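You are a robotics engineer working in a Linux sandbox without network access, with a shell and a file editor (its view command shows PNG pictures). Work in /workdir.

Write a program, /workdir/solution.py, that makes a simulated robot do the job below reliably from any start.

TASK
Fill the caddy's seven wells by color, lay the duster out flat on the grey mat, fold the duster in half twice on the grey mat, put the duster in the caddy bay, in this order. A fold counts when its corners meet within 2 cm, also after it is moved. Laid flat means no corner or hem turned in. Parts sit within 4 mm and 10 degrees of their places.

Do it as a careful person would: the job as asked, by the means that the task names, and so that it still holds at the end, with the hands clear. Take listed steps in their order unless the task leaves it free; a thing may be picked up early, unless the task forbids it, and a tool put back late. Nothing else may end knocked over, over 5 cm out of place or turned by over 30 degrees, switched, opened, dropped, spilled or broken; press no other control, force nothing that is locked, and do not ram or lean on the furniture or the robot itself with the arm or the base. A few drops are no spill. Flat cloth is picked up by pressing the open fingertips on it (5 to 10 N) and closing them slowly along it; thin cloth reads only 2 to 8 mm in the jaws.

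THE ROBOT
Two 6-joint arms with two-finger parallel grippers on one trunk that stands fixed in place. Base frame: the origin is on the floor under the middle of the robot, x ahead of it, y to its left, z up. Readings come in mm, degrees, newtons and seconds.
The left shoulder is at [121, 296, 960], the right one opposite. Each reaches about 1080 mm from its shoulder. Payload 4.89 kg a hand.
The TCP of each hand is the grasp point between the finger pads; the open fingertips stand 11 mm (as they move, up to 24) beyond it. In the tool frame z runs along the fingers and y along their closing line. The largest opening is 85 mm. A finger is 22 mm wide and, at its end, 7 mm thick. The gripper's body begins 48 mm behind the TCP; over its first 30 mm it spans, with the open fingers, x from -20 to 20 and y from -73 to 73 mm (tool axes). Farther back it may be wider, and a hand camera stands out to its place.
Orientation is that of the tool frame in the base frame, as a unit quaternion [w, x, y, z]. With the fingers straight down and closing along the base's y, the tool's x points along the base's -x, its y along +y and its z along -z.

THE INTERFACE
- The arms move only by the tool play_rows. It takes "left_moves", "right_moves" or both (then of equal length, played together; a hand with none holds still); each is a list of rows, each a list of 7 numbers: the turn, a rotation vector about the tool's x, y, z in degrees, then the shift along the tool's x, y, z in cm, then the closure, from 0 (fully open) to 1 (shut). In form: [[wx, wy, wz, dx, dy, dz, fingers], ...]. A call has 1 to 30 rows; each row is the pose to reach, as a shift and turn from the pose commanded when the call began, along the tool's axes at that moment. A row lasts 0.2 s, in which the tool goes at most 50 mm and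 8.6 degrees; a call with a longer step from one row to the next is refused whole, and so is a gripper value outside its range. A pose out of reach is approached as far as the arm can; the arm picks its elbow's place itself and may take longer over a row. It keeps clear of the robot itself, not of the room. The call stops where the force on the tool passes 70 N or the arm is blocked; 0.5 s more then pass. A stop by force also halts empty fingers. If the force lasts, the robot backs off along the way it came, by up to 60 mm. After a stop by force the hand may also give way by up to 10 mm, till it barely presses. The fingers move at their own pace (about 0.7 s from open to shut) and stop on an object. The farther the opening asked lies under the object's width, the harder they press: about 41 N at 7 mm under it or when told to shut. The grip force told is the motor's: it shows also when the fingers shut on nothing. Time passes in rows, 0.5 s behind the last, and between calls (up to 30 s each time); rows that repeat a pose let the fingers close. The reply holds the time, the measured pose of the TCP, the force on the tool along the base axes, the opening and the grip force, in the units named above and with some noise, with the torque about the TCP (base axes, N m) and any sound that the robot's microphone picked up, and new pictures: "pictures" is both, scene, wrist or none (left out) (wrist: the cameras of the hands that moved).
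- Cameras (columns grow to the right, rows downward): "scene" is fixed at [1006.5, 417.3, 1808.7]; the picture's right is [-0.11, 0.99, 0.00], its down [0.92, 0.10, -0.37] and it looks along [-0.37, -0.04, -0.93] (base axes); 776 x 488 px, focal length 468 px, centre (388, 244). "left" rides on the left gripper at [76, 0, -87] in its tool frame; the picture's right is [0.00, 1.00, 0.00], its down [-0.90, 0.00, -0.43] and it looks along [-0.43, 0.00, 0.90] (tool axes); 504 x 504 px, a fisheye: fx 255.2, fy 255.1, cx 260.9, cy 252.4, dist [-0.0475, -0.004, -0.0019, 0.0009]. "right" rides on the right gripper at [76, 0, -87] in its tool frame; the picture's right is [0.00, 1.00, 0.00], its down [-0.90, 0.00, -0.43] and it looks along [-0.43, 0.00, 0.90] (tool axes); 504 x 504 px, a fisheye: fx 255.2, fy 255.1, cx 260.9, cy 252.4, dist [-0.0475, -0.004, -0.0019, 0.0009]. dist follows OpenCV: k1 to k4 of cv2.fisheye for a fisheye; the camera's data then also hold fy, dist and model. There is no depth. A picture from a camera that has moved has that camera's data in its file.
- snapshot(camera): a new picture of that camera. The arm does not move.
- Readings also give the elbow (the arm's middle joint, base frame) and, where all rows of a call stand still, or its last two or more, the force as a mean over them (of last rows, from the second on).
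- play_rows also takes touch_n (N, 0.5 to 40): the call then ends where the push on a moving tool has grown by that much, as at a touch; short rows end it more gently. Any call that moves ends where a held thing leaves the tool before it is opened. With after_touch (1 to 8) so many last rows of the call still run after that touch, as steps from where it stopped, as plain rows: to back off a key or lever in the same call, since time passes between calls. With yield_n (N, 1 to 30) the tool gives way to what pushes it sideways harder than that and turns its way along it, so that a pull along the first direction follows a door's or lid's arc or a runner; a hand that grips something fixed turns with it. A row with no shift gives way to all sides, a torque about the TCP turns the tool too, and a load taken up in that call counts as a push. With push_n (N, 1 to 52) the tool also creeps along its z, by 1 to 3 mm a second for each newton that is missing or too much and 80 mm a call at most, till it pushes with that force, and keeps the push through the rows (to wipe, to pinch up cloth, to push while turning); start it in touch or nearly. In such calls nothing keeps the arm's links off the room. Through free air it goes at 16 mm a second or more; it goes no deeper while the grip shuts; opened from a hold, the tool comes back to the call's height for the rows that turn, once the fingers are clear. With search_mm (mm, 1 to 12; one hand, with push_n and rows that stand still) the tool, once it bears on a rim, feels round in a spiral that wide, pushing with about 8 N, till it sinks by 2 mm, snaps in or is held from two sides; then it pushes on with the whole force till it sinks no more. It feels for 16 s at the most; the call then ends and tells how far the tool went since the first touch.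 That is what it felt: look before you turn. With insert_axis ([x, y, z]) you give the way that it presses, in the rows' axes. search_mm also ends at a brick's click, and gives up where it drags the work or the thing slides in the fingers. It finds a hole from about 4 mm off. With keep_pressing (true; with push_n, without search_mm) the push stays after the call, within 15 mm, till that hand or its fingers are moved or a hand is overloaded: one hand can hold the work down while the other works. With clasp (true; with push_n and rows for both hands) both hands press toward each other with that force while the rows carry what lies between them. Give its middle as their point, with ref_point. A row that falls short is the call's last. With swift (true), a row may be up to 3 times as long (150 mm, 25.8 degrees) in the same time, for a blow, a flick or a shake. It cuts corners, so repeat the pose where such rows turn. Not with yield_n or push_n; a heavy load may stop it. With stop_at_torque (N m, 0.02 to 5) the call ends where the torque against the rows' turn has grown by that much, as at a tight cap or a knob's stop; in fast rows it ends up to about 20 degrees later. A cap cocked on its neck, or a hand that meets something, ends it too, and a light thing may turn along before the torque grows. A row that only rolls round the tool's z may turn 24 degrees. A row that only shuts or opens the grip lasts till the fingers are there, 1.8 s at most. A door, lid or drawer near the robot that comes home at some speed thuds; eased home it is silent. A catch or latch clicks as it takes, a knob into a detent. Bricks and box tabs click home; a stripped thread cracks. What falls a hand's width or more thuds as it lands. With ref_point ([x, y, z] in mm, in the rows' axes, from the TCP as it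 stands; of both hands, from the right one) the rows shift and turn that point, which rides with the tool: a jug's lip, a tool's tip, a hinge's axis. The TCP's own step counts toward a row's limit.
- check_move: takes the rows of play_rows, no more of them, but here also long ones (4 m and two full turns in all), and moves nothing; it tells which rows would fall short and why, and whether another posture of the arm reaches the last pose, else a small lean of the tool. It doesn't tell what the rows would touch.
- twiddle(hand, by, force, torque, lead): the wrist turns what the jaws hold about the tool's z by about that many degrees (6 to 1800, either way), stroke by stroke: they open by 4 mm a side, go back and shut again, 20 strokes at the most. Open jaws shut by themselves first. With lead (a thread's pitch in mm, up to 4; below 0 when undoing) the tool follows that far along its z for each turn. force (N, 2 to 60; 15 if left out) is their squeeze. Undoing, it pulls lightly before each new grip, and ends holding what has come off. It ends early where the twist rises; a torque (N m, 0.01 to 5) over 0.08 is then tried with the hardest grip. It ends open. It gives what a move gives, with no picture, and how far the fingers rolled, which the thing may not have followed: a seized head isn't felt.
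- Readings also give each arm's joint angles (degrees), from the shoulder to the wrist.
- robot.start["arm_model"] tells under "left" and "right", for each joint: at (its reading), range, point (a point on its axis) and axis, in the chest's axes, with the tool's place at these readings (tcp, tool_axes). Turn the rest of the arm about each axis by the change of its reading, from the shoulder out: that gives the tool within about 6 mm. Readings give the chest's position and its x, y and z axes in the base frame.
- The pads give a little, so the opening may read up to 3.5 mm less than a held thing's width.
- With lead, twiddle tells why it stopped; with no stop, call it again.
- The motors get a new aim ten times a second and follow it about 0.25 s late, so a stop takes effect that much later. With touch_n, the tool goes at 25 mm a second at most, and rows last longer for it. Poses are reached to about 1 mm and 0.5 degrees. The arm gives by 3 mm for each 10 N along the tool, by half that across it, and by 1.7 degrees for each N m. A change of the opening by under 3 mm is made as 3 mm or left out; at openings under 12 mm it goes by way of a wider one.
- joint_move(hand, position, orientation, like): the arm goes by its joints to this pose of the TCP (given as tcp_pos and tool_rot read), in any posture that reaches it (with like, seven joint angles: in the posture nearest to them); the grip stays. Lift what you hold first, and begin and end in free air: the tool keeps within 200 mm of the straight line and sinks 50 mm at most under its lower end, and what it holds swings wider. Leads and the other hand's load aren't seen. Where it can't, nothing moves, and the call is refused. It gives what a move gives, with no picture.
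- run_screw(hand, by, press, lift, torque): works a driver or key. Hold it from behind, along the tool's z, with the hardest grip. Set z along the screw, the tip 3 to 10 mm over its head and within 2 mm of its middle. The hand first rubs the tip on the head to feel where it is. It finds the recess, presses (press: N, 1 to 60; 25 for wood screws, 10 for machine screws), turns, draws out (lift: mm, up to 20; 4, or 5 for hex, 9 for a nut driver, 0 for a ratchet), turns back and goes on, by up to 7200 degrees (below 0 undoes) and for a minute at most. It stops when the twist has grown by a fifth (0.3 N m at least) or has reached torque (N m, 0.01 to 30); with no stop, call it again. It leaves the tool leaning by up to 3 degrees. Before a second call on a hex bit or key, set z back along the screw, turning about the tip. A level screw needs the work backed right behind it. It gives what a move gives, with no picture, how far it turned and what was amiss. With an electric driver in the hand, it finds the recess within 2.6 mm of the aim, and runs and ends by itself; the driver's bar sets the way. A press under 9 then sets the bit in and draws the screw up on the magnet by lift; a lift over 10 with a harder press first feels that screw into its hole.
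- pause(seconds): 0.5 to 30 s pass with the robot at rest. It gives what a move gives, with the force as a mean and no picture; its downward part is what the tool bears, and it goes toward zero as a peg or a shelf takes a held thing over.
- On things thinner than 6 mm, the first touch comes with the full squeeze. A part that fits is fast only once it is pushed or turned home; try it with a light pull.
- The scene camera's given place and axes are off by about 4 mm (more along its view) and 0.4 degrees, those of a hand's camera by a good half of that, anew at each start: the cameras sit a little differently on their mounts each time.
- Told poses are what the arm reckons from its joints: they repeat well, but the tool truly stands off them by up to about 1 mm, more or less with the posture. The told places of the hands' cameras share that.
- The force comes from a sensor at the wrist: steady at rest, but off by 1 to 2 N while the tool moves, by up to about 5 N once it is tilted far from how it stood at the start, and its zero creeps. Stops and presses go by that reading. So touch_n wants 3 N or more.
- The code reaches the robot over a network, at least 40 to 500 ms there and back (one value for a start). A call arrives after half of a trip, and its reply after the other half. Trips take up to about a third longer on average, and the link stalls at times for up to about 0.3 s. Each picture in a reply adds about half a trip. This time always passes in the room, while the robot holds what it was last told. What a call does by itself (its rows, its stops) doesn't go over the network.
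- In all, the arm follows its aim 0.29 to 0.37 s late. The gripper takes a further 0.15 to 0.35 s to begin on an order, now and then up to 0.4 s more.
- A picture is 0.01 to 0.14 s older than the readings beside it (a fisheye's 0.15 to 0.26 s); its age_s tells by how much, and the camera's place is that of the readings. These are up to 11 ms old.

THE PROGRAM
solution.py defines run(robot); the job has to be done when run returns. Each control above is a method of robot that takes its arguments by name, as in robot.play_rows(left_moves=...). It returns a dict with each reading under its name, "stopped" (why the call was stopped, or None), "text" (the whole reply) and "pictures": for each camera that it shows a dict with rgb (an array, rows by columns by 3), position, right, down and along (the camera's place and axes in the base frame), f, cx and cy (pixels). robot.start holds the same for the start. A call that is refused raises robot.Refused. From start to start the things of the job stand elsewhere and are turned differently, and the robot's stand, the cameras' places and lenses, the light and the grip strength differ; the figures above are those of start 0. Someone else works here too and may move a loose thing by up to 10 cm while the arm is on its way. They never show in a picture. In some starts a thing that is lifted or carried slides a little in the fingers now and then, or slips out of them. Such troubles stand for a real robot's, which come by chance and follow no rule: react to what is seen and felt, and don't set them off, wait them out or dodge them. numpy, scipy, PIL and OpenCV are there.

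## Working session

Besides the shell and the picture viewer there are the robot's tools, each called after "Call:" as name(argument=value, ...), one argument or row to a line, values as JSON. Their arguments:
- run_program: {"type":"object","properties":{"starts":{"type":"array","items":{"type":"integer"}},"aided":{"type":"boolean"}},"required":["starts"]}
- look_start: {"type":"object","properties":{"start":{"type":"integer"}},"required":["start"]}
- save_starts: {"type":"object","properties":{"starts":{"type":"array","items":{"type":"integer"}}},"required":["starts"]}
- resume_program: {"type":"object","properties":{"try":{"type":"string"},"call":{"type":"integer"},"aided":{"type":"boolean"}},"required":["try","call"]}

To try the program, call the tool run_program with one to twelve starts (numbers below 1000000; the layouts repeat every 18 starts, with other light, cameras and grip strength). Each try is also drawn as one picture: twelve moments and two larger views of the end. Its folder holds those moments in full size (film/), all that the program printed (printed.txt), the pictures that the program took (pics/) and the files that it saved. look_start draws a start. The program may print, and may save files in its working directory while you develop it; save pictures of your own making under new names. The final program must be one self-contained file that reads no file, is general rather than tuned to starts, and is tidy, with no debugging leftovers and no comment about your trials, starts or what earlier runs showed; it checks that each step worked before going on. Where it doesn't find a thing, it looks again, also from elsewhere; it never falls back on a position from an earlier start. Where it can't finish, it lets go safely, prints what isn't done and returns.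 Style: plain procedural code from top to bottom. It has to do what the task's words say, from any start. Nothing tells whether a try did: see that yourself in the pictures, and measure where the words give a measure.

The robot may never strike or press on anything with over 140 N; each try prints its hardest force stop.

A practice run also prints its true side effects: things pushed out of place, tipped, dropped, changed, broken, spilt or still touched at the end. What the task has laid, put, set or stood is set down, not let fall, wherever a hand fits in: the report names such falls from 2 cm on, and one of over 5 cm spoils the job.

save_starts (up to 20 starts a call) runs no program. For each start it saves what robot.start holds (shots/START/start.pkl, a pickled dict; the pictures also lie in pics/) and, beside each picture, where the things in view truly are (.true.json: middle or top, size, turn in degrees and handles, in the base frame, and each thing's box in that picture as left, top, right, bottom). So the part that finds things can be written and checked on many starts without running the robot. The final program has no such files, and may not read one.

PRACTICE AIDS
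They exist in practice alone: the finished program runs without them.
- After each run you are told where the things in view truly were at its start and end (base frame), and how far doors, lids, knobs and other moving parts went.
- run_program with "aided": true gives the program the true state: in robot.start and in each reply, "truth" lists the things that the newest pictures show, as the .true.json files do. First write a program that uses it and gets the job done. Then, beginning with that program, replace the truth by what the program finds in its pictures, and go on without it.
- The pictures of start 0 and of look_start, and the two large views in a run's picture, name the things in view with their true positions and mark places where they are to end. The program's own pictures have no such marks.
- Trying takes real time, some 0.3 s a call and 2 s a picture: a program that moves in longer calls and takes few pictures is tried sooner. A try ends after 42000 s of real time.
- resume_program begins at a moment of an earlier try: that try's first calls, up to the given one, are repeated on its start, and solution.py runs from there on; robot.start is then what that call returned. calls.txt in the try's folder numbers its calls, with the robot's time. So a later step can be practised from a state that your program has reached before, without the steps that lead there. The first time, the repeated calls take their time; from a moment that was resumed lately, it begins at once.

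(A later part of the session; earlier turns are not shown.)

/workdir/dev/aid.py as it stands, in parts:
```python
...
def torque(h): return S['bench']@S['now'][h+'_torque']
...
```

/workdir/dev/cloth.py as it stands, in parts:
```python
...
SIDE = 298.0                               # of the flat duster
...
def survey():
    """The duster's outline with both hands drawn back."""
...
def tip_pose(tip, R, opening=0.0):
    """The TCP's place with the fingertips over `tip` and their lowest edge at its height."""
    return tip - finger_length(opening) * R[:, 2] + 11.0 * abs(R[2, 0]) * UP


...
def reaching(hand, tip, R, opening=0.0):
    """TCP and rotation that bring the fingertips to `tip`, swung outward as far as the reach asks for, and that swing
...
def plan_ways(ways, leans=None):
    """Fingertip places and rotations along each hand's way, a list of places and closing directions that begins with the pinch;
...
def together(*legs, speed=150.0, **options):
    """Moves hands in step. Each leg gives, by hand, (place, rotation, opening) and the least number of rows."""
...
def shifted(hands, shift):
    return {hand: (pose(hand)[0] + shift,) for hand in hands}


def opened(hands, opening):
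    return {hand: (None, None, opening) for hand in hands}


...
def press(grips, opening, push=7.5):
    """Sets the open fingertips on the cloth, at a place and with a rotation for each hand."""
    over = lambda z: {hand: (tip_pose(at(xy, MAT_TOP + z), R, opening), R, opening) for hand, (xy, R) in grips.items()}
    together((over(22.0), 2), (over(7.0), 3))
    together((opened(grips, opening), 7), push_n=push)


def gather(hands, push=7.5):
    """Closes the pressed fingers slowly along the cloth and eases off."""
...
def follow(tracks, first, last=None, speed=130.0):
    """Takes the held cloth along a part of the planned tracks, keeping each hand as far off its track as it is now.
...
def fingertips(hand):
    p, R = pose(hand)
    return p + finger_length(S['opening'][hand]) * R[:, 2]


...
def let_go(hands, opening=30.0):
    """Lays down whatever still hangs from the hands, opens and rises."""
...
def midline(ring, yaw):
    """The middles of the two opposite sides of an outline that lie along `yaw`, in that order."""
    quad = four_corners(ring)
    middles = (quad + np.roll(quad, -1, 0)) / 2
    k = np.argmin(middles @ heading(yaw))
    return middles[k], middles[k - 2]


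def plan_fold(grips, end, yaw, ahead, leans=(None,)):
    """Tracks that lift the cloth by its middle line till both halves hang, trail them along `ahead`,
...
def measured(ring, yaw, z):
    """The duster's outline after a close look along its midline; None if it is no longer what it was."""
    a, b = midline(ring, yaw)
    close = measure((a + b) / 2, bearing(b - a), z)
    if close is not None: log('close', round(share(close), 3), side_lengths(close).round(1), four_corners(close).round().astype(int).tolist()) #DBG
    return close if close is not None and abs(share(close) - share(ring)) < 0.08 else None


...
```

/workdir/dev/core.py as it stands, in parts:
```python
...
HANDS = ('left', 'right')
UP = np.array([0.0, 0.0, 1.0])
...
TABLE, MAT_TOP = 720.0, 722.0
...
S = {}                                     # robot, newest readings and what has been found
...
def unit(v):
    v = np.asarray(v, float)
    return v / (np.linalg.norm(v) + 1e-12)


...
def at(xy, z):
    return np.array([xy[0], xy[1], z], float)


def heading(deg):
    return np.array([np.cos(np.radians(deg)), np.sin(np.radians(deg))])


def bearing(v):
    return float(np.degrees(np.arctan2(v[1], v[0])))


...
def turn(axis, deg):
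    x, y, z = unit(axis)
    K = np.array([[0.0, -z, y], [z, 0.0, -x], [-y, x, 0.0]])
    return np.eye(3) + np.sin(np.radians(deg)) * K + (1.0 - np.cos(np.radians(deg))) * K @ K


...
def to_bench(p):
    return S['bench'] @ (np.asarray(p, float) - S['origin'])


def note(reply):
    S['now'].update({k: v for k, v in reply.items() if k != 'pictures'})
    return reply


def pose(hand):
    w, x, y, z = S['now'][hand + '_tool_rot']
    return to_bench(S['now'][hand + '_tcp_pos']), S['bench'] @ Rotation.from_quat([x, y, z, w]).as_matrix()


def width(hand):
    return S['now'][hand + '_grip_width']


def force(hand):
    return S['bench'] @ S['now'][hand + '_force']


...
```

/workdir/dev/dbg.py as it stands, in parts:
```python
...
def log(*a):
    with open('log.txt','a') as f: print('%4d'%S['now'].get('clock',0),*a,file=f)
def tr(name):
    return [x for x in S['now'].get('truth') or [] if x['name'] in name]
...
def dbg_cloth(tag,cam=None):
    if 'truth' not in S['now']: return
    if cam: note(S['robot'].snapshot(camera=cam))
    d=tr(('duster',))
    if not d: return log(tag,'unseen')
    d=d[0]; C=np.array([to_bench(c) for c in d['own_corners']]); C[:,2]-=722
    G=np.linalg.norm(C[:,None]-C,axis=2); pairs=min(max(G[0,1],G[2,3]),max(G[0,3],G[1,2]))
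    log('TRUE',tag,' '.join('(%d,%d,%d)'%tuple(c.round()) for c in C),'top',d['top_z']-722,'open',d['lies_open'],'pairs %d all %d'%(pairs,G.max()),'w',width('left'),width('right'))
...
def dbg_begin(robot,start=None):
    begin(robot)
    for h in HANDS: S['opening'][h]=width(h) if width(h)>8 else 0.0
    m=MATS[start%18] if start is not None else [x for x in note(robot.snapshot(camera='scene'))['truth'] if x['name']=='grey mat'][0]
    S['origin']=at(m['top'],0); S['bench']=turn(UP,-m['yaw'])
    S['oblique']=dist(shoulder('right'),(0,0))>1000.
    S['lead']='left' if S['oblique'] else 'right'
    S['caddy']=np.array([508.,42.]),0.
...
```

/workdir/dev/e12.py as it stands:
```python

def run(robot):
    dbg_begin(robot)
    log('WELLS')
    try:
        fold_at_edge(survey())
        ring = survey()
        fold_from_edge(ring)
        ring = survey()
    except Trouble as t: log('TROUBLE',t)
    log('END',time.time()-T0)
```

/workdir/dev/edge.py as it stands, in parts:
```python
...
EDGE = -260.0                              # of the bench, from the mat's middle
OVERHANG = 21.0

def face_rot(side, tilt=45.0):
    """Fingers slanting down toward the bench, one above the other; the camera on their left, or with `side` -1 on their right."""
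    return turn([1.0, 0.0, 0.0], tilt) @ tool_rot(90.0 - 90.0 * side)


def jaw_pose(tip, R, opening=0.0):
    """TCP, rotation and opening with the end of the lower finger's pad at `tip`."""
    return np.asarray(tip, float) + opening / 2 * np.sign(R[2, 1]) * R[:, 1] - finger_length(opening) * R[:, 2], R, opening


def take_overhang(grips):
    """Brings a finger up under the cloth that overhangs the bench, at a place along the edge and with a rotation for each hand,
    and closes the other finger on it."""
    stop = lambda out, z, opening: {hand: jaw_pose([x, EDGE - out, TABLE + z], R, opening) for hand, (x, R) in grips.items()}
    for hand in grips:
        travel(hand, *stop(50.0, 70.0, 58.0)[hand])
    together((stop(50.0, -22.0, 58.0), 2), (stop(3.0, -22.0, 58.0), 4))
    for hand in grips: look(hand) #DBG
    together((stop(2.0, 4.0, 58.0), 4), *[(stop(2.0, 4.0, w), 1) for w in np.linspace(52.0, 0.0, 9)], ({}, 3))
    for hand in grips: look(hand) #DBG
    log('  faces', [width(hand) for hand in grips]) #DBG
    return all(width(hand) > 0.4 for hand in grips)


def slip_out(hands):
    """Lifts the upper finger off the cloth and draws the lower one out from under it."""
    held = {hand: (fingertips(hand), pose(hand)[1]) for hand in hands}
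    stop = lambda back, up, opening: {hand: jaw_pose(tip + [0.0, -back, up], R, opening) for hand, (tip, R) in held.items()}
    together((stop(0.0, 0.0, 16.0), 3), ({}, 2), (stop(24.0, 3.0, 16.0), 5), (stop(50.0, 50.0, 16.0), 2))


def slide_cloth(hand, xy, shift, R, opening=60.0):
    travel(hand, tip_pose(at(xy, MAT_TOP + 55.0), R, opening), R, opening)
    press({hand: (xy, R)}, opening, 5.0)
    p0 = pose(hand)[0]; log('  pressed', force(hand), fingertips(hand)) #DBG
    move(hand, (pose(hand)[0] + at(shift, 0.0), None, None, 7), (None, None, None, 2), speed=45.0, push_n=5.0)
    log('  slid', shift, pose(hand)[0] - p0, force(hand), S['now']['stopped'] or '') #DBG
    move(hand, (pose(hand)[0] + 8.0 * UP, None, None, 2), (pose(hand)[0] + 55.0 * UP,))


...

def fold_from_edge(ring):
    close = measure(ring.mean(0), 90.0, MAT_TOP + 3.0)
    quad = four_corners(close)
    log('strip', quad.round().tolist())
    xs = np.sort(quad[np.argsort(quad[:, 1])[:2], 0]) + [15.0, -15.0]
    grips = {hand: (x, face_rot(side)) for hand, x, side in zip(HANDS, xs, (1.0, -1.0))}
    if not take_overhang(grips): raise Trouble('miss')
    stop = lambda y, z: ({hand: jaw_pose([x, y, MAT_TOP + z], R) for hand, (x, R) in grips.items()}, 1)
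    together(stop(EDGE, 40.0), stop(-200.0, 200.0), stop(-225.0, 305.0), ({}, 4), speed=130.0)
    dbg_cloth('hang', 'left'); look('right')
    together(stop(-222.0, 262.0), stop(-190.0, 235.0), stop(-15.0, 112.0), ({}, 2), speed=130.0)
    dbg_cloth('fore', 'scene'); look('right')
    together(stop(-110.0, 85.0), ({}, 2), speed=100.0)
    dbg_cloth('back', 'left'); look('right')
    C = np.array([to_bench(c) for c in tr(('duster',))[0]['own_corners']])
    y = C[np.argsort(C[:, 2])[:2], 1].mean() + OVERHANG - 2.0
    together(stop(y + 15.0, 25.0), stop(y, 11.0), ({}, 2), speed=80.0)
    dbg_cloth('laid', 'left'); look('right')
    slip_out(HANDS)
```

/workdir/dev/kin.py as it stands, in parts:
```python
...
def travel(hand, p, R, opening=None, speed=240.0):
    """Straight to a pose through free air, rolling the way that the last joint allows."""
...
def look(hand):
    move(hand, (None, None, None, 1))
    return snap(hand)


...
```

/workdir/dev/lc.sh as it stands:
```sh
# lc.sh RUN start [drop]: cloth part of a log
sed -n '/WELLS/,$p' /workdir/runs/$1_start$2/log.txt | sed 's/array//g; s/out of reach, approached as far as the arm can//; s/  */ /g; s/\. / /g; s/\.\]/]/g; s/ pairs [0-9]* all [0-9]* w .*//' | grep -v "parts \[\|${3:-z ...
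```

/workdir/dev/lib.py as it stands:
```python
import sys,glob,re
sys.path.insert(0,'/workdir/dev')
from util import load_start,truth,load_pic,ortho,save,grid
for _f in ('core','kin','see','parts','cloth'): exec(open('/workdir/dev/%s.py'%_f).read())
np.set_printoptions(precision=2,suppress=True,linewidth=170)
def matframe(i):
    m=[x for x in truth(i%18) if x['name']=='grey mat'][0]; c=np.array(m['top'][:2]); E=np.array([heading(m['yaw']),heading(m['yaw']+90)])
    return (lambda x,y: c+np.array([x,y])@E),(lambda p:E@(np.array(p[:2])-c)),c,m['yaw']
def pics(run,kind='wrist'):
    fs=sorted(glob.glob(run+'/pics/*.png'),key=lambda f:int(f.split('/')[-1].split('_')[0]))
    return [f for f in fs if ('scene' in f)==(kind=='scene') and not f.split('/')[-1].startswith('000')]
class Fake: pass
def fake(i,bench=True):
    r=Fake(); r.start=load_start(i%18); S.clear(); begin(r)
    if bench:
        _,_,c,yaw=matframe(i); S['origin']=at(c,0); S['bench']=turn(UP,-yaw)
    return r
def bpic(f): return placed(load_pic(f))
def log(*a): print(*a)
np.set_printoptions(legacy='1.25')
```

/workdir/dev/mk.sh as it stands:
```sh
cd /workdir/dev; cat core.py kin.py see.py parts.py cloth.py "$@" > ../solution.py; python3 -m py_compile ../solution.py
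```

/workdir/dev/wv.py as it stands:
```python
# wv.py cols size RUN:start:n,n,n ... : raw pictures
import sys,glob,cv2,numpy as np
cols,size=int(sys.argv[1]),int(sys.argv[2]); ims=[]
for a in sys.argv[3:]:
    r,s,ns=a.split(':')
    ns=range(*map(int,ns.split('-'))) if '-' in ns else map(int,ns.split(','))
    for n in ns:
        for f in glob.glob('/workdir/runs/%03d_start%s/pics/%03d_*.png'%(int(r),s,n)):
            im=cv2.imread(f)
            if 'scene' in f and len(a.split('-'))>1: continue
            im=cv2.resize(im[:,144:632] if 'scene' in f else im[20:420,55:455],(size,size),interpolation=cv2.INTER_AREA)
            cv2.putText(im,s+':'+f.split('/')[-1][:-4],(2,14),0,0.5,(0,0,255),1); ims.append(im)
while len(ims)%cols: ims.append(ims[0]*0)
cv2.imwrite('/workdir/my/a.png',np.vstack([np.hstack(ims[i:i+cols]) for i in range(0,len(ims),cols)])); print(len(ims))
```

View /workdir/my/a.png

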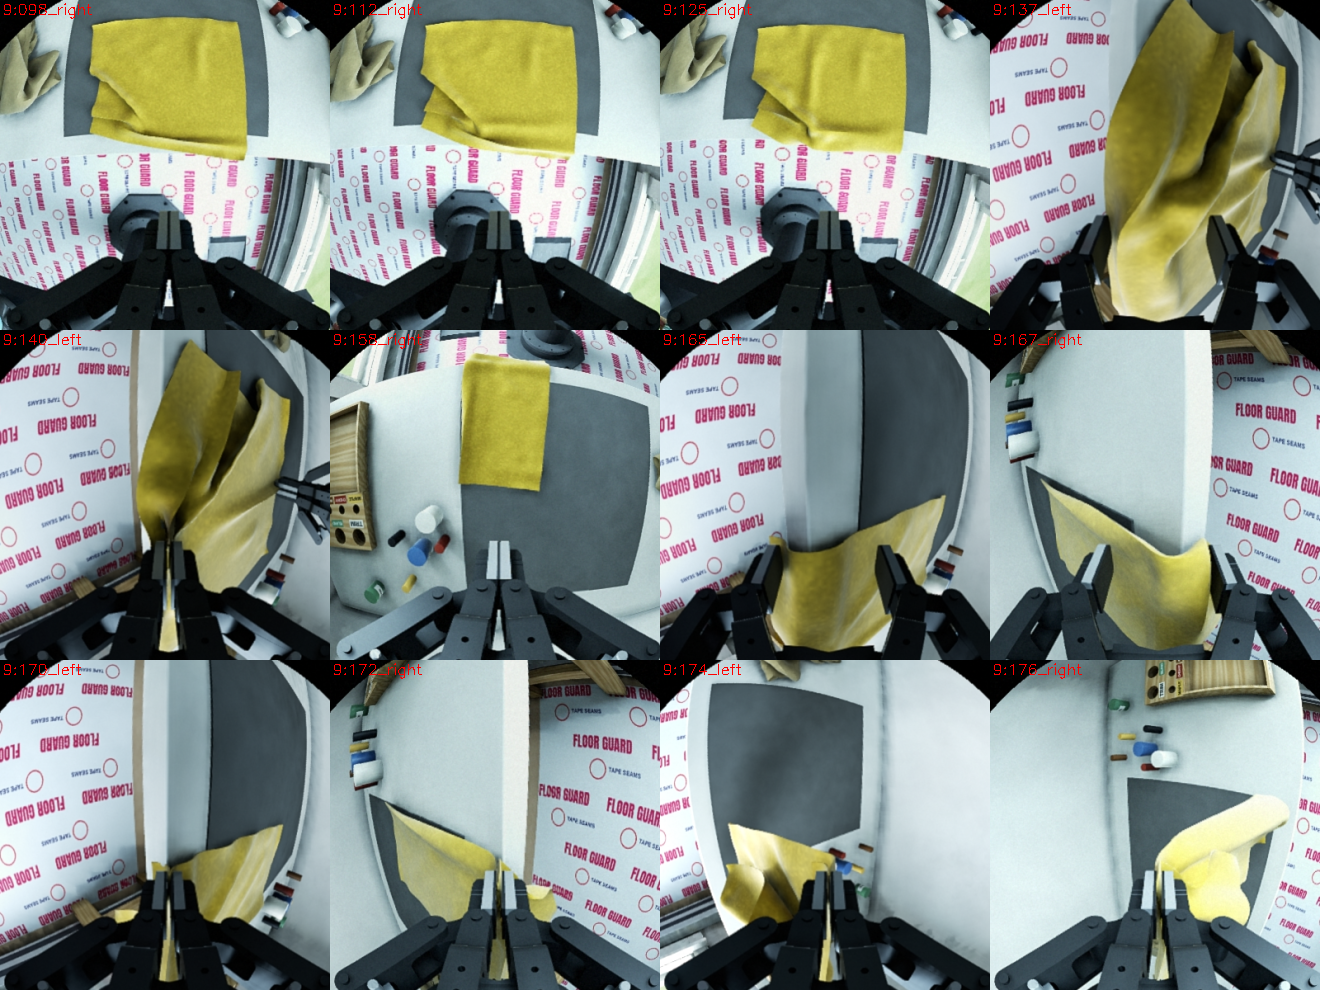

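```bash
cd /workdir/dev; python3 - <<'E'
s=open('edge.py').read()
a=s.index("def take_overhang"); b=s.index("def slip_out")
s=s[:a]+'''def take_overhang(grips):
    """Brings a finger up behind the cloth that droops over the bench's edge, lifts it and closes the other finger on it.
    `grips` gives, by hand, the place along the edge, the overhang there and the tool's rotation."""
    stop = lambda out, z, opening: {hand: jaw_pose([x, EDGE - (max(4.0, over - 19.0) if out is None else out), TABLE + z], R, opening) for hand, (x, over, R) in grips.items()}
    for hand in grips:
        travel(hand, *stop(60.0, 70.0, 85.0)[hand])
    together((stop(60.0, -46.0, 85.0), 2), (stop(3.0, -46.0, 85.0), 4), ({}, 1))
    for hand in grips: look(hand) #DBG
    together((stop(3.0, -14.0, 85.0), 3), (stop(None, 6.0, 85.0), 3), ({}, 1))
    for hand in grips: look(hand) #DBG
    together(*[(stop(None, 6.0, w), 1) for w in np.linspace(76.0, 0.0, 10)], ({}, 3))
    for hand in grips: look(hand) #DBG
    log('  faces', [width(hand) for hand in grips]) #DBG
    return all(width(hand) > 0.4 for hand in grips)


'''+s[b:]
a=s.index("def slide_cloth"); b=s.index("def fold_from_edge")
s=s[:a]+'''def torque(hand):
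    return pose(hand)[1].T @ S['bench'] @ S['now'][hand + '_torque']


def fold_at_edge(ring):
    far, near = sorted(HANDS, key=lambda hand: hand != S['lead'])
    close = measured(ring, 90.0, MAT_TOP + 2.0)
    line = midline(close, 90.0)
    log('fold 1', *line); dbg_cloth('flat') #DBG
    along = unit(line[1] - line[0])
    grips = {hand: (end + inside * along, bearing(along) + 90.0) for hand, end, inside in zip((near, far), line, (25.0, -25.0))}
    end = np.array([188.0 if S['oblique'] else 110.0, EDGE - OVERHANG + SIDE / 2])
    tracks = plan_fold(grips, end, 90.0 if far == 'right' else -90.0, 0.0)
    grips = {hand: (grips[hand][0], reaching(hand, *tracks[hand][0])[1]) for hand in HANDS}
    for hand, (xy, R) in grips.items():
        travel(hand, tip_pose(at(xy, MAT_TOP + 70.0), R), R, 43.0)
    together(({}, 3), (opened(HANDS, 43.0), 1))
    t0 = {h: torque(h) for h in HANDS}
    press(grips, 43.0)
    log('  torque', [(h[0], (torque(h) - t0[h]).round(3).tolist(), force(h)[2].round(1), round(np.degrees(pose(h)[1][2, 1]), 2), round(np.degrees(pose(h)[1][2, 0]))) for h in HANDS])
    gather(HANDS)
    dbg_cloth('pinched', far); log([fingertips(h).round().tolist() for h in HANDS])
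    follow(tracks, 1)
    let_go(HANDS)


'''+s[b:]
s=s.replace("OVERHANG = 21.0","OVERHANG = 27.0")
s=s.replace('''    grips = {hand: (x, face_rot(side)) for hand, x, side in zip(HANDS, xs, (1.0, -1.0))}
''','''    ends = quad[np.argsort(quad[:, 1])[2:]]
    overs = SIDE - 3.0 + EDGE - ends[np.argsort(ends[:, 0]), 1]
    log('overs', overs)
    grips = {hand: (x, over, face_rot(side)) for hand, x, over, side in zip(HANDS, xs, overs, (1.0, -1.0))}
''')
s=s.replace("for hand, (x, R) in grips.items()}, 1)","for hand, (x, _, R) in grips.items()}, 1)")
s=s.replace("+ OVERHANG - 2.0","+ 19.0")
open('edge.py','w').write(s)
E
sh mk.sh edge.py dbg.py e12.py
```

```text
(no output)
```

Call:
resume_program(
  try="066_start9",
  call=61,
  aided=true,
)

```text
start 9: the program ran to its end; ended at 307 s after 62 calls; force stops 0; side effects: none; picture: runs/109_start9/film.png
truly, at the start (base frame, mm): paint pot middle [837.0, -380.0, 746.0], turned 84.0 degrees; paint pot middle [1025.0, -562.0, 746.0], turned 155.0 degrees; paint pot middle [904.0, -407.0, 746.0], turned 91.0 degrees; wax stick middle [984.0, -450.0, 745.0], turned -4.0 degrees; wax stick middle [886.0, -360.0, 745.0], turned -100.0 degrees; wax stick middle [1026.0, -389.0, 745.0], turned -118.0 degrees; wax stick middle [878.0, -458.0, 745.0], turned -95.0 degrees; duster middle [693.0, -421.0, 735.0], its own corners [[646.0, -349.0, 721.0], [598.0, -427.0, 720.0], [822.0, -448.0, 721.0], [801.0, -345.0, 722.0]], 34% lying open; grey mat top [798.0, -125.0, 722.0], turned -90.0 degrees; caddy bay top [686.0, -633.0, 726.0], turned -90.0 degrees; touch-up caddy middle [748.0, -633.0, 738.0], turned -90.0 degrees; work shorts middle [768.0, 230.0, 746.0], its own corners (two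 of the hem, then the upper outer ends) [[845.0, 202.0, 721.0], [668.0, 194.0, 721.0], [779.0, 234.0, 741.0], [789.0, 205.0, 748.0]], the middle of its top edge [840.0, 189.0, 744.0], 21% lying open
truly, at the end (base frame, mm): paint pot middle [837.0, -380.0, 746.0], turned 84.0 degrees; paint pot middle [1025.0, -562.0, 746.0], turned 155.0 degrees; paint pot middle [904.0, -407.0, 746.0], turned 91.0 degrees; wax stick middle [984.0, -450.0, 745.0], turned -4.0 degrees; wax stick middle [886.0, -360.0, 745.0], turned -100.0 degrees; wax stick middle [1026.0, -389.0, 745.0], turned -118.0 degrees; wax stick middle [878.0, -458.0, 745.0], turned -95.0 degrees; duster middle [664.0, -159.0, 727.0], its own corners [[592.0, -71.0, 723.0], [591.0, -87.0, 733.0], [615.0, -112.0, 726.0], [593.0, -115.0, 735.0]], 29% lying open; grey mat top [798.0, -125.0, 722.0], turned -90.0 degrees; caddy bay top [686.0, -633.0, 726.0], turned -90.0 degrees
```

```bash
cd /workdir/dev; sh lc.sh 109 9; ls /workdir/runs/109_start9/pics | grep png | tr '\n' ' '
```

```text
 169 WELLS
 169 TRUE survey (-144,89,13) (146,89,10) (151,-203,6) (-140,-203,5) top 13.0 open 0.99
 185 close 0.981 [293.2 294.4 294.8 296.2] [[152, -203], [152, 91], [-142, 96], [-144, -199]]
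 185 fold 1 [ 3.9 -200.77] [ 4.83 93.26]
 185 TRUE flat (-144,89,13) (146,89,10) (151,-203,6) (-140,-203,5) top 13.0 open 0.99
 185 plan 0.0 None
 201 torque [('l', [-0.079, 0.11, -0.0], 6.5, 0.0, 0), ('r', [0.12, 0.009, 0.021], 8.1, 0.11, 0)]
 207 gathered [(7.5, 2.0), (7.0, 2.0)] 
 208 TRUE pinched (-130,92,7) (132,88,10) (135,-203,6) (-125,-203,5) top 17.0 open 0.92
 208 [[4.0, -176.0, 725.0], [4.0, 69.0, 724.0]]
 229 TRUE survey (-22,5,12) (-16,6,1) (-15,-265,-28) (-17,-284,-17) top 12.0 open 0.48
 244 strip [[125.0, -259.0], [127.0, 9.0], [-23.0, 13.0], [-23.0, -264.0]]
 244 overs [21.95 26.22]
 272 faces [2.4, 2.4]
 277 TRUE hang (-63,-188,50) (-54,-220,51) (-15,-226,306) (-12,-245,325) top 325.0 open 0.08
 282 TRUE fore (-55,-188,0) (-37,-199,25) (-13,-18,113) (-11,-36,133) top 133.0 open 0.35
 287 TRUE back (-55,-188,0) (-37,-199,25) (-16,-113,86) (-13,-131,106) top 106.0 open 0.29
 292 TRUE laid (-56,-188,4) (-33,-200,26) (-15,-176,12) (-13,-195,32) top 32.0 open 0.28
 306 TRUE survey (-54,-206,1) (-38,-207,11) (-13,-183,4) (-10,-205,13) top 27.0 open 0.29
 306 END 359.5849025249481
086_scene.png 087_scene.png 088_scene.png 091_right.png 103_right.png 111_scene.png 114_right.png 122_left.png 124_right.png 127_left.png 129_right.png 132_left.png 135_right.png 137_left.png 139_right.png 141_scene.png 143_right.png 145_left.png 147_right.png 149_left.png 151_right.png 156_scene.png 
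```

```bash
cd /workdir/dev; python3 wv.py 4 330 109:9:114,122,124,127,129,132,135,137,141,145,149,156
```

```text
12
```

View /workdir/my/a.png

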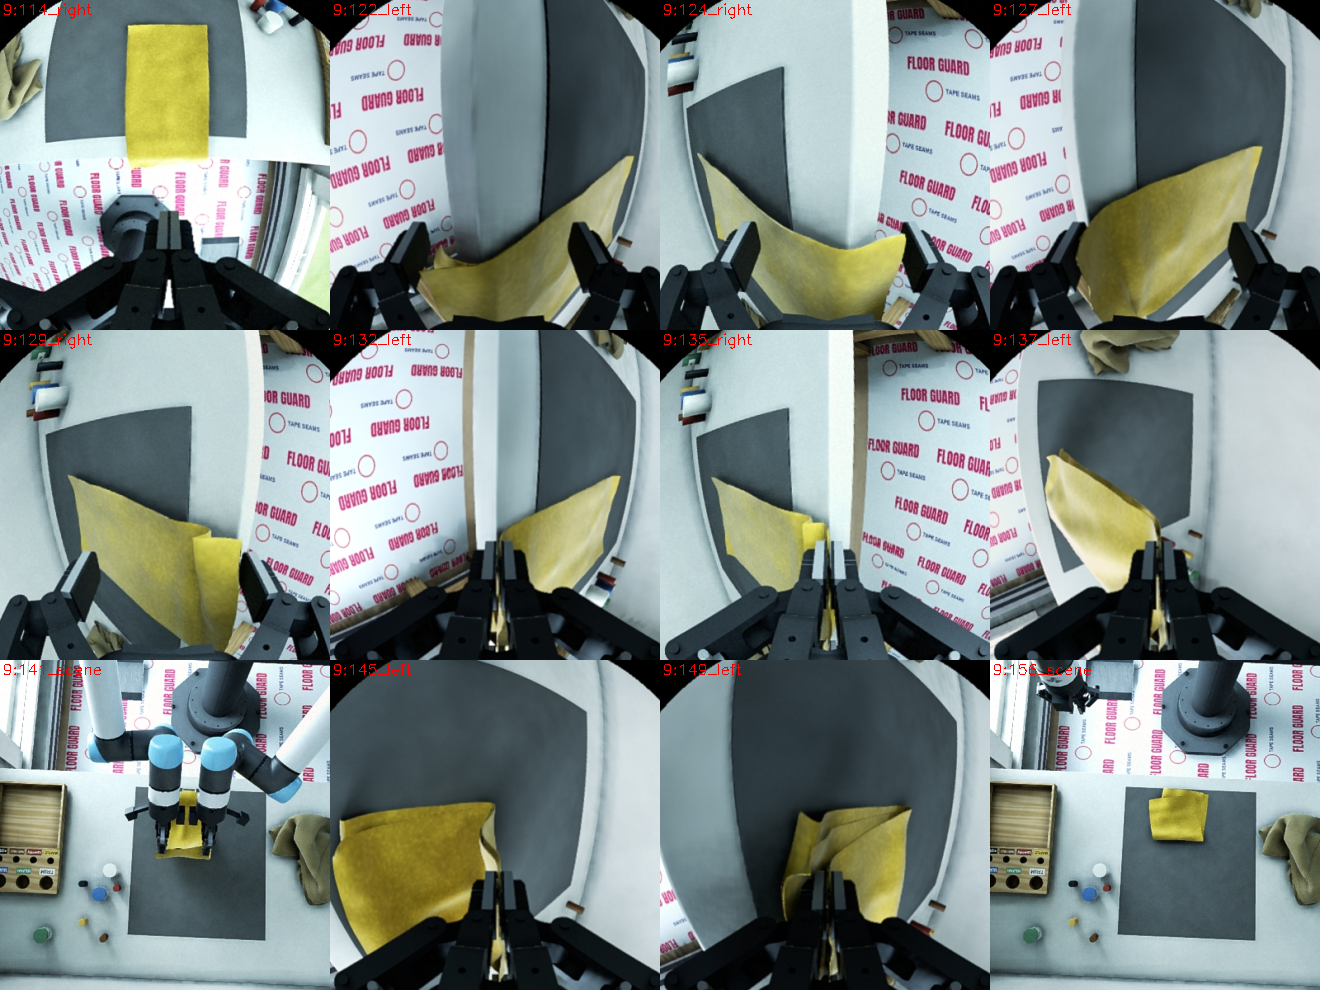

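```bash
cd /workdir/dev; cat > e13.py <<'E'

def torque(hand):
    return pose(hand)[1].T @ S['bench'] @ S['now'][hand + '_torque']

def corners():
    note(S['robot'].snapshot(camera='scene')); d=tr(('duster',))
    return np.array([to_bench(c) for c in d[0]['own_corners']])

def run(robot):
    dbg_begin(robot)
    log('WELLS')
    ring=survey()
    line=midline(ring,-90.)
    along=unit(line[1]-line[0]); across=heading(bearing(along)+90)
    for off,bias,lev in ((0,0,0),(60,0,1),(-60,1.0,0),(30,1.0,1)):
        grips={hand:(end+inside*along+off*across,bearing(along)+90.) for hand,end,inside in zip(HANDS,line,(25.,-25.))}
        tracks=plan_ways({h:[(at(xy,MAT_TOP),c)] for h,(xy,c) in grips.items()})
        grips={hand:(grips[hand][0],reaching(hand,*tracks[hand][0])[1]@turn([1,0,0],bias)) for hand in HANDS}
        for hand,(xy,R) in grips.items():
            travel(hand,tip_pose(at(xy,MAT_TOP+50.),R),R,43.)
        C0=corners()
        over=lambda z:{hand:(tip_pose(at(xy,MAT_TOP+z),R,43.),R,43.) for hand,(xy,R) in grips.items()}
        together((over(22.),2),(over(7.),3),({},3))
        t0={h:torque(h) for h in HANDS}
        rep=lambda tag:log(tag,[(h[0],(torque(h)-t0[h]).round(3).tolist(),force(h)[2].round(1),round(np.degrees(pose(h)[1][2,1]),2)) for h in HANDS])
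        log('off',off,'bias',bias,'lev',lev,'swing',[round(np.degrees(pose(h)[1][2,0])) for h in HANDS],[t.round(3).tolist() for t in t0.values()])
        together((opened(grips,43.),7),push_n=7.5); rep(' pressed')
        for _ in range(3*lev):
            stops={}
            for h in HANDS:
                p,R=pose(h); Q=R@turn([1,0,0],np.clip(3.0*(torque(h)-t0[h])[0],-.6,.6)); stops[h]=(p+22.*(R[:,2]-Q[:,2]),Q)
            together((stops,1),({},4),push_n=7.5); rep(' levelled')
        together((opened(HANDS,0.0),9),({},2),push_n=7.5); rep(' gathered')
        C1=corners()
        for h in HANDS:
            k=np.argsort(abs((C0[:,:2]-grips[h][0])@along))[:2]
            log('  ',h,'corners moved',((C1-C0)[k,:2]@across).round(),'w',width(h))
        together((opened(HANDS,43.0),9),({},2),push_n=7.5)
        together((shifted(HANDS,8.*UP),2),(shifted(HANDS,40*UP),2))
E
sh mk.sh dbg.py e13.py
```

```text
(no output)
```

Call:
resume_program(
  try="066_start5",
  call=76,
  aided=true,
)

```text
start 5: the program ran to its end; ended at 358 s after 44 calls; force stops 0; side effects: none; picture: runs/110_start5/film.png
truly, at the start (base frame, mm): paint pot middle [936.0, 420.0, 746.0], turned 73.0 degrees; paint pot middle [863.0, 346.0, 746.0], turned -86.0 degrees; paint pot middle [847.0, 468.0, 746.0], turned -79.0 degrees; wax stick middle [1041.0, 483.0, 745.0], turned 9.0 degrees; wax stick middle [928.0, 497.0, 745.0], turned 20.0 degrees; wax stick middle [898.0, 585.0, 745.0], turned -138.0 degrees; wax stick middle [793.0, 375.0, 745.0], turned -44.0 degrees; duster middle [707.0, 240.0, 736.0], its own corners [[630.0, 251.0, 721.0], [630.0, 160.0, 721.0], [795.0, 315.0, 721.0], [693.0, 367.0, 722.0]], 36% lying open; grey mat top [582.0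, 547.0, 722.0], turned -45.0 degrees; caddy bay top [862.0, 108.0, 726.0], turned -45.0 degrees; work shorts middle [310.0, 776.0, 746.0], its own corners (two of the hem, then the upper outer ends) [[384.0, 811.0, 721.0], [265.0, 680.0, 721.0], [314.0, 787.0, 741.0], [342.0, 773.0, 748.0]], the middle of its top edge [389.0, 799.0, 744.0], 21% lying open; touch-up caddy middle [906.0, 152.0, 738.0], turned -45.0 degrees
truly, at the end (base frame, mm): paint pot middle [936.0, 420.0, 746.0], turned 73.0 degrees; paint pot middle [863.0, 346.0, 746.0], turned -86.0 degrees; paint pot middle [847.0, 468.0, 746.0], turned -79.0 degrees; wax stick middle [1041.0, 483.0, 745.0], turned 9.0 degrees; wax stick middle [928.0, 497.0, 745.0], turned 20.0 degrees; wax stick middle [898.0, 585.0, 745.0], turned -138.0 degrees; wax stick middle [793.0, 375.0, 745.0], turned -44.0 degrees; duster middle [562.0, 513.0, 726.0], its own corners [[559.0, 324.0, 729.0], [377.0, 481.0, 735.0], [555.0, 702.0, 733.0], [750.0, 543.0, 723.0]], 82% lying open; grey mat top [582.0, 547.0, 722.0], turned -45.0 degrees; caddy bay top [862.0, 108.0, 726.0], turned -45.0 degrees; work shorts middle [310.0, 776.0, 746.0], its own corners (two of the hem, then the upper outer ends) [[384.0, 811.0, 721.0], [265.0, 680.0, 721.0], [314.0, 787.0, 741.0], [342.0, 773.0, 748.0]], the middle of its top edge [389.0, 799.0, 744.0], 21% lying open
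```

```bash
cd /workdir/dev; sh lc.sh 110 5
```

```text
 223 WELLS
 223 TRUE survey (172,-166,7) (-107,-201,13) (-148,90,8) (145,127,5) top 14.0 open 0.98
 236 off 0 bias 0 lev 0 swing [0, -9] [[0.115, 0.05, 0.02], [-0.052, 0.079, 0.009]]
 239 pressed [('l', [-0.117, -0.036, -0.03], 7.0, -0.05), ('r', [0.105, 0.184, -0.006], 7.7, 0.27)]
 254 gathered [('l', [-0.118, -0.022, 0.0], 7.7, 0.1), ('r', [0.072, -0.027, 0.018], 6.4, 0.2)]
 254 left corners moved [-12 20] w 2.0
 254 right corners moved [ 13 -21] w 2.9
 272 off 60 bias 0 lev 1 swing [0, -6] [[0.064, 0.002, 0.01], [-0.021, 0.104, 0.002]]
 274 pressed [('l', [-0.09, -0.019, -0.041], 6.8, -0.0), ('r', [-0.059, 0.057, -0.013], 6.9, -0.17)]
 276 levelled [('l', [0.074, -0.019, -0.01], 7.0, 0.26), ('r', [-0.102, 0.051, -0.019], 8.2, -0.22)]
 278 levelled [('l', [0.04, 0.02, -0.02], 6.3, 0.2), ('r', [0.036, 0.07, -0.043], 8.0, 0.3)]
 280 levelled [('l', [0.022, -0.004, -0.02], 8.4, 0.2), ('r', [0.048, 0.036, -0.044], 7.8, 0.3)]
 292 gathered [('l', [0.004, -0.028, 0.019], 7.4, -0.05), ('r', [-0.086, -0.019, 0.041], 7.9, 0.19)]
 292 left corners moved [-15 0] w 2.9
 292 right corners moved [ 0 -63] w 4.1
 306 off -60 bias 1.0 lev 0 swing [0, -12] [[-0.015, 0.063, 0.019], [-0.039, 0.159, 0.016]]
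 309 pressed [('l', [-0.161, -0.078, -0.048], 7.3, -0.92), ('r', [-0.151, 0.081, -0.04], 8.1, -0.62)]
 315 gathered [('l', [0.02, -0.105, -0.018], 5.5, -1.08), ('r', [0.038, 0.041, -0.03], 7.5, -1.06)]
 315 left corners moved [ 0 12] w 2.0
 315 right corners moved [10 1] w 2.0
 333 off 30 bias 1.0 lev 1 swing [0, -9] [[-0.013, -0.065, 0.021], [-0.043, 0.158, -0.006]]
 335 pressed [('l', [-0.081, 0.074, -0.061], 7.9, -0.82), ('r', [-0.085, 0.082, -0.058], 7.2, -0.62)]
 337 levelled [('l', [-0.117, 0.076, -0.071], 8.0, -0.72), ('r', [-0.128, 0.126, -0.062], 7.5, -0.62)]
 339 levelled [('l', [-0.149, 0.051, -0.051], 8.3, -0.46), ('r', [-0.087, -0.011, -0.005], 7.5, -0.32)]
 341 levelled [('l', [0.029, 0.103, -0.091], 6.1, 0.0), ('r', [-0.095, 0.009, 0.007], 7.6, -0.06)]
 347 gathered [('l', [0.126, 0.016, 0.029], 7.5, -0.1), ('r', [-0.003, -0.086, 0.003], 7.4, -0.16)]
 347 left corners moved [0 0] w 2.0
 347 right corners moved [ 2 -11] w 2.0
```

```bash
cd /workdir/dev; cat t14.py; python3 t14.py 103 104 106 | cut -c1-150
```

```text
from lib import *
import sys
num=lambda s:[float(x) for x in re.findall(r'-?\d+\.?\d*',s)]
for run in sys.argv[1:]:
  for f in sorted(glob.glob('/workdir/runs/%s_start*/log.txt'%run)):
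    s=int(re.search(r'start(\d+)',f)[1]); L=open(f).read().split('\n')
    for i,l in enumerate(L):
        if ' fold 1 ' in l:
            a=np.array(num(l.split('fold 1')[1])).reshape(2,2)
            C=np.array(num(L[i+1].split('flat')[1].split('top')[0])).reshape(4,3)
            j=[k for k in range(i,len(L)) if 'TRUE survey' in L[k]]
            if not j: continue
            E=np.array(num(L[j[0]].split('survey')[1].split('top')[0])).reshape(4,3)
            g=[x for x in L[i:j[0]] if 'gathered' in x]
            u=unit(a[1]-a[0]); n=heading(bearing(u)+90)  # n: left of the line; side that ends up...
            out=[]
            for k in (0,1):
                idx=np.argsort(abs((C[:,:2]-a[k])@u))[:2]; idx=idx[np.argsort((C[idx,:2]-a[k])@n)]  # -n side first
                d=dist(C[idx],a[k]); 
                out.append('pred %4d got %4d lat %4d z(%2d %2d)->(%2d %2d)'%(d[0]-d[1],(E[idx[0]]-E[idx[1]])[:2]@heading(82),(E[idx[0]]-E[idx[1]])[:2]@heading(-8),*C[idx,2],*E[idx,2]))
            print(run,s,'D' if s%18 in(0,2,4,5,8,11,13,17) else 'H',' | '.join(out),g[0].split('gathered')[1] if g else '')
103 42 H pred   -5 got    0 lat    0 z( 1  9)->( 2  9) | pred   -6 got   -1 lat    4 z( 4  2)->( 1  6)  [(7.5, 2.1), (6.7, 3.2)] 
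103 47 D pred    6 got   -5 lat   -4 z( 9  1)->( 1  2) | pred    7 got    0 lat   -5 z( 1  2)->( 8 11)  [(7.1, 4.3), (7.6, 1.9)] 
103 59 D pred    8 got   -1 lat    7 z( 1  1)->( 1  1) | pred    4 got   -5 lat    8 z( 8  1)->( 1  1)  [(7.2, 2.0), (7.7, 2.0)] 
103 95 D pred    0 got   -1 lat    0 z( 5  1)->( 1  1) | pred   -4 got  -10 lat   -7 z( 1  1)->( 9 11)  [(9.2, 1.9), (7.6, 4.1)] 
104 101 D pred    5 got   -3 lat    1 z( 5  1)->( 1  1) | pred   10 got   -6 lat   -2 z( 2  1)->( 1  1)  [(8.7, 1.9), (7.5, 7.6)] 
104 102 H pred   -2 got   -2 lat    4 z( 1 10)->( 2  7) | pred   -5 got   -7 lat    5 z( 5  7)->( 1  8)  [(8.3, 1.5), (7.1, 1.5)] 
104 103 D pred   16 got   -6 lat  -19 z( 8  1)->( 1  1) | pred    7 got   32 lat  -15 z( 7  6)->( 1  8)  [(6.3, 2.0), (9.0, 2.8)] 
104 104 H pred  -10 got   -2 lat   -5 z( 1  5)->( 2  8) | pred   -6 got    0 lat    1 z( 1  8)->( 7 12)  [(7.4, 1.5), (8.9, 1.9)] 
104 105 H pred  -10 got   -5 lat    0 z( 1  8)->( 1  4) | pred   -4 got    0 lat    1 z( 7  7)->( 1 11)  [(8.2, 3.5), (7.7, 4.3)] 
104 106 H pred    4 got   21 lat   16 z(10  8)->( 1  5) | pred    6 got   -9 lat   18 z( 2 10)->( 2 10)  [(7.8, 4.4), (7.3, 1.6)] 
104 106 H pred   -9 got   -2 lat    6 z(13  6)->( 1 18) | pred    0 got    2 lat    6 z( 1 13)->( 5 21)  [(8.4, 1.6), (6.9, 2.1)] 
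104 109 H pred   -7 got    3 lat   -3 z(13  8)->( 1  9) | pred    0 got   -2 lat    0 z( 6  1)->( 1  1)  [(7.8, 2.3), (7.4, 2.3)] 
104 110 D pred    1 got   -4 lat    0 z(11  1)->( 1  1) | pred    0 got   -6 lat    2 z(15  1)->( 1  1)  [(7.7, 2.0), (8.5, 1.5)] 
106 112 D pred    7 got   -5 lat   -9 z(10  1)->( 1  1) | pred   12 got   30 lat   -6 z( 1 11)->( 5 10)  [(7.5, 3.9), (7.8, 3.6)] 
106 112 D pred    9 got   -7 lat  -19 z( 5  1)->( 3  3) | pred   -3 got   17 lat  -24 z( 1  9)->(14  9)  [(7.5, 3.6), (7.7, 6.5)] 
106 112 D pred    7 got   -9 lat  -21 z( 8  6)->( 1 10) | pred    8 got   30 lat  -24 z(22  3)->( 1  4)  [(8.2, 4.4), (7.2, 6.0)] 
106 113 D pred    9 got   25 lat   18 z(16  6)->( 1  7) | pred    0 got  -14 lat   20 z( 4  1)->( 5  1)  [(8.1, 2.0), (6.7, 1.6)] 
106 113 D pred    1 got   -5 lat   -7 z( 9  1)->( 2  1) | pred   -1 got    2 lat  -21 z(13  1)->( 1  1)  [(8.3, 2.0), (6.5, 2.0)] 
106 113 D pred   -5 got   -2 lat    3 z(15  2)->( 1  4) | pred    3 got   10 lat    4 z( 5  1)->( 1  3)  [(8.1, 2.0), (7.9, 3.2)] 
106 114 H pred    0 got   -6 lat   -1 z( 1  8)->( 1  8) | pred    1 got    0 lat   -1 z( 1  2)->( 1  7)  [(7.5, 4.1), (7.3, 3.5)] 
106 114 H pred  -17 got -251 lat   55 z( 2  9)->( 2  9) | pred   -4 got -263 lat   58 z( 6  1)->( 8  3)  [(8.6, 3.2), (7.4, 0.0)] 
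106 114 H pred   15 got    8 lat   -4 z( 2  8)->( 8 11) | pred    7 got    0 lat    1 z( 3  6)->( 1  7)  [(7.3, 3.2), (8.1, 2.3)] 
106 115 H pred   -5 got   -2 lat    0 z( 1  7)->( 1  6) | pred   -2 got    3 lat    0 z( 9  1)->( 1  2)  [(8.1, 3.1), (7.4, 2.4)] 
106 116 D pred   -5 got   -7 lat    2 z(13  1)->( 1  1) | pred    2 got   -2 lat    5 z( 1  1)->( 3  2)  [(6.6, 2.4), (8.1, 2.0)] 
106 117 H pred  -10 got   -2 lat    0 z(10  4)->( 1  8) | pred   -6 got   -3 lat   -2 z( 6  3)->( 1  3)  [(7.8, 2.0), (7.3, 2.0)] 
106 117 H pred   15 got   -9 lat  -11 z( 1  6)->( 2  8) | pred    5 got   29 lat    1 z(14  7)->( 1  9)  [(9.0, 5.9), (7.5, 5.5)] 
106 117 H pred    4 got  -13 lat   -8 z( 1  1)->(15 12) | pred  -12 got  -10 lat   -6 z(13  6)->( 1  5)  [(6.0, 4.7), (8.4, 5.5)] 
106 118 H pred  -10 got    0 lat   -2 z(11  1)->( 1 13) | pred   -6 got   -5 lat    3 z( 1 11)->( 4 14)  [(7.6, 2.0), (8.5, 2.0)] 
106 119 D pred    3 got   -4 lat   -6 z(10  1)->( 1  1) | pred  -14 got  -17 lat  -10 z( 1  1)->(12 18)  [(7.2, 2.0), (7.7, 1.7)] 
106 120 H pred   -7 got    0 lat    4 z( 1  8)->( 4  8) | pred   -7 got   -6 lat    5 z( 6  7)->( 1  8)  [(8.7, 2.0), (7.7, 2.0)] 
106 120 H pred   -5 got   -9 lat  -10 z(15  6)->( 1 10) | pred    4 got    6 lat    0 z( 1  2)->( 6  4)  [(8.0, 2.0), (7.2, 1.6)] 
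106 121 D pred    9 got   -9 lat   -8 z( 5  1)->( 1  1) | pred    6 got    5 lat   -5 z( 6  4)->( 1 14)  [(6.8, 5.1), (7.9, 5.9)] 
106 122 H pred    3 got    0 lat   -2 z( 6  1)->( 1  2) | pred    1 got   -2 lat   -4 z( 8  5)->( 1  9)  [(8.3, 2.7), (7.9, 2.0)] 
106 122 H pred  -18 got   -5 lat    1 z(10  8)->( 1  8) | pred   -6 got   -1 lat    0 z( 1 12)->( 1 14)  [(7.2, 3.6), (7.6, 2.0)] 
106 122 H pred  -13 got  -37 lat   29 z( 1  6)->(11  1) | pred  -18 got  -43 lat   15 z( 6  2)->( 1  5)  [(7.6, 4.1), (6.3, 5.3)] 
106 125 D pred   15 got   28 lat   11 z( 8  1)->( 1  1) | pred   10 got    6 lat   14 z( 1  9)->( 6  9)  [(6.3, 1.9), (7.5, 4.1)] 
106 125 D pred    5 got   -3 lat  -16 z( 3  1)->( 1  3) | pred    7 got   28 lat  -17 z( 2  1)->(12  1)  [(6.3, 1.9), (7.8, 4.3)] 
106 125 D pred   22 got   19 lat   -3 z( 1  1)->( 2  3) | pred    5 got   18 lat  -12 z( 1  8)->(20 11)  [(9.6, 1.9), (7.3, 1.7)] 
```

```bash
cd /workdir/dev; sed -n 76,92p /workdir/runs/110_start5/calls.txt | tr '\n' ';'; echo; cat > t18.py <<'E'
import sys,glob,re,subprocess
import numpy as np
out=subprocess.run(['python3','t14.py']+sys.argv[1:],capture_output=True,text=True).stdout.strip().split('\n')
k=0
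for run in sys.argv[1:]:
  for f in sorted(glob.glob('/workdir/runs/%s_start*/log.txt'%run)):
    L=open(f).read().split('\n'); T=np.array([float(l.split()[1]) for l in open(f.replace('log.txt','calls.txt')) if l[0].isdigit()])
    for i,l in enumerate(L):
        if ' fold 1 ' in l:
            j=[k for k in range(i,len(L)) if 'TRUE survey' in L[k]]
            if not j: continue
            g=[x for x in L[i:j[0]] if 'gathered' in x][0]; t=int(g.split()[0]); n=np.searchsorted(T,t)
            o=out[k]; k+=1
            print(o[:10],re.findall(r'got +(-?\d+)',o),'dur %.1f'%(T[n]-T[n-1]),'call',n+1,re.findall(r', ([\d.]+)\)',g),l.split('fold 1')[1].replace(' ','')[:0])
E
python3 t18.py 103 104 106 | awk '{printf "%s%s", $0, (NR%2?"  |  ":"\n")}'
```

```text
76 223.3 s snapshot;77 223.9 s snapshot;78 224.6 s snapshot;79 228.8 s play_rows;80 232.5 s play_rows;81 232.9 s snapshot;82 236.6 s play_rows;83 239.0 s play_rows;84 254.6 s play_rows;85 255.0 s snapshot;86 264.3 s play_rows;87 266.1 s play_rows;88 267.5 s play_rows;89 268.9 s play_rows;90 269.4 s snapshot;91 272.2 s play_rows;92 274.6 s play_rows;
103 42 H p ['0', '-1'] dur 15.2 call 55 ['2.1', '3.2']   |  103 47 D p ['-5', '0'] dur 10.3 call 58 ['4.3', '1.9'] 
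103 59 D p ['-1', '-5'] dur 8.4 call 88 ['2.0', '2.0']   |  103 95 D p ['-1', '-10'] dur 8.3 call 134 ['1.9', '4.1'] 
104 101 D  ['-3', '-6'] dur 8.0 call 314 ['1.9', '7.6']   |  104 102 H  ['-2', '-7'] dur 5.4 call 183 ['1.5', '1.5'] 
104 103 D  ['-6', '32'] dur 5.5 call 182 ['2.0', '2.8']   |  104 104 H  ['-2', '0'] dur 3.6 call 229 ['1.5', '1.9'] 
104 105 H  ['-5', '0'] dur 9.8 call 172 ['3.5', '4.3']   |  104 106 H  ['21', '-9'] dur 9.6 call 345 ['4.4', '1.6'] 
104 106 H  ['-2', '2'] dur 6.3 call 521 ['1.6', '2.1']   |  104 109 H  ['3', '-2'] dur 8.3 call 233 ['2.3', '2.3'] 
104 110 D  ['-4', '-6'] dur 4.5 call 388 ['2.0', '1.5']   |  106 112 D  ['-5', '30'] dur 9.5 call 228 ['3.9', '3.6'] 
106 112 D  ['-7', '17'] dur 8.2 call 436 ['3.6', '6.5']   |  106 112 D  ['-9', '30'] dur 9.9 call 745 ['4.4', '6.0'] 
106 113 D  ['25', '-14'] dur 4.3 call 251 ['2.0', '1.6']   |  106 113 D  ['-5', '2'] dur 6.3 call 361 ['2.0', '2.0'] 
106 113 D  ['-2', '10'] dur 9.3 call 472 ['2.0', '3.2']   |  106 114 H  ['-6', '0'] dur 8.2 call 174 ['4.1', '3.5'] 
106 114 H  ['-251', '-263'] dur 8.1 call 390 ['3.2', '0.0']   |  106 114 H  ['8', '0'] dur 8.6 call 526 ['3.2', '2.3'] 
106 115 H  ['-2', '3'] dur 6.4 call 178 ['3.1', '2.4']   |  106 116 D  ['-7', '-2'] dur 8.2 call 255 ['2.4', '2.0'] 
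106 117 H  ['-2', '-3'] dur 5.2 call 301 ['2.0', '2.0']   |  106 117 H  ['-9', '29'] dur 8.5 call 623 ['5.9', '5.5'] 
106 117 H  ['-13', '-10'] dur 9.6 call 847 ['4.7', '5.5']   |  106 118 H  ['0', '-5'] dur 6.4 call 357 ['2.0', '2.0'] 
106 119 D  ['-4', '-17'] dur 7.0 call 235 ['2.0', '1.7']   |  106 120 H  ['0', '-6'] dur 3.7 call 177 ['2.0', '2.0'] 
106 120 H  ['-9', '6'] dur 5.5 call 362 ['2.0', '1.6']   |  106 121 D  ['-9', '5'] dur 10.9 call 173 ['5.1', '5.9'] 
106 122 H  ['0', '-2'] dur 9.9 call 184 ['2.7', '2.0']   |  106 122 H  ['-5', '-1'] dur 14.1 call 367 ['3.6', '2.0'] 
106 122 H  ['-37', '-43'] dur 14.9 call 818 ['4.1', '5.3']   |  106 125 D  ['28', '6'] dur 8.9 call 213 ['1.9', '4.1'] 
106 125 D  ['-3', '28'] dur 18.2 call 262 ['1.9', '4.3']   |  106 125 D  ['19', '18'] dur 6.4 call 413 ['1.9', '1.7'] 
```

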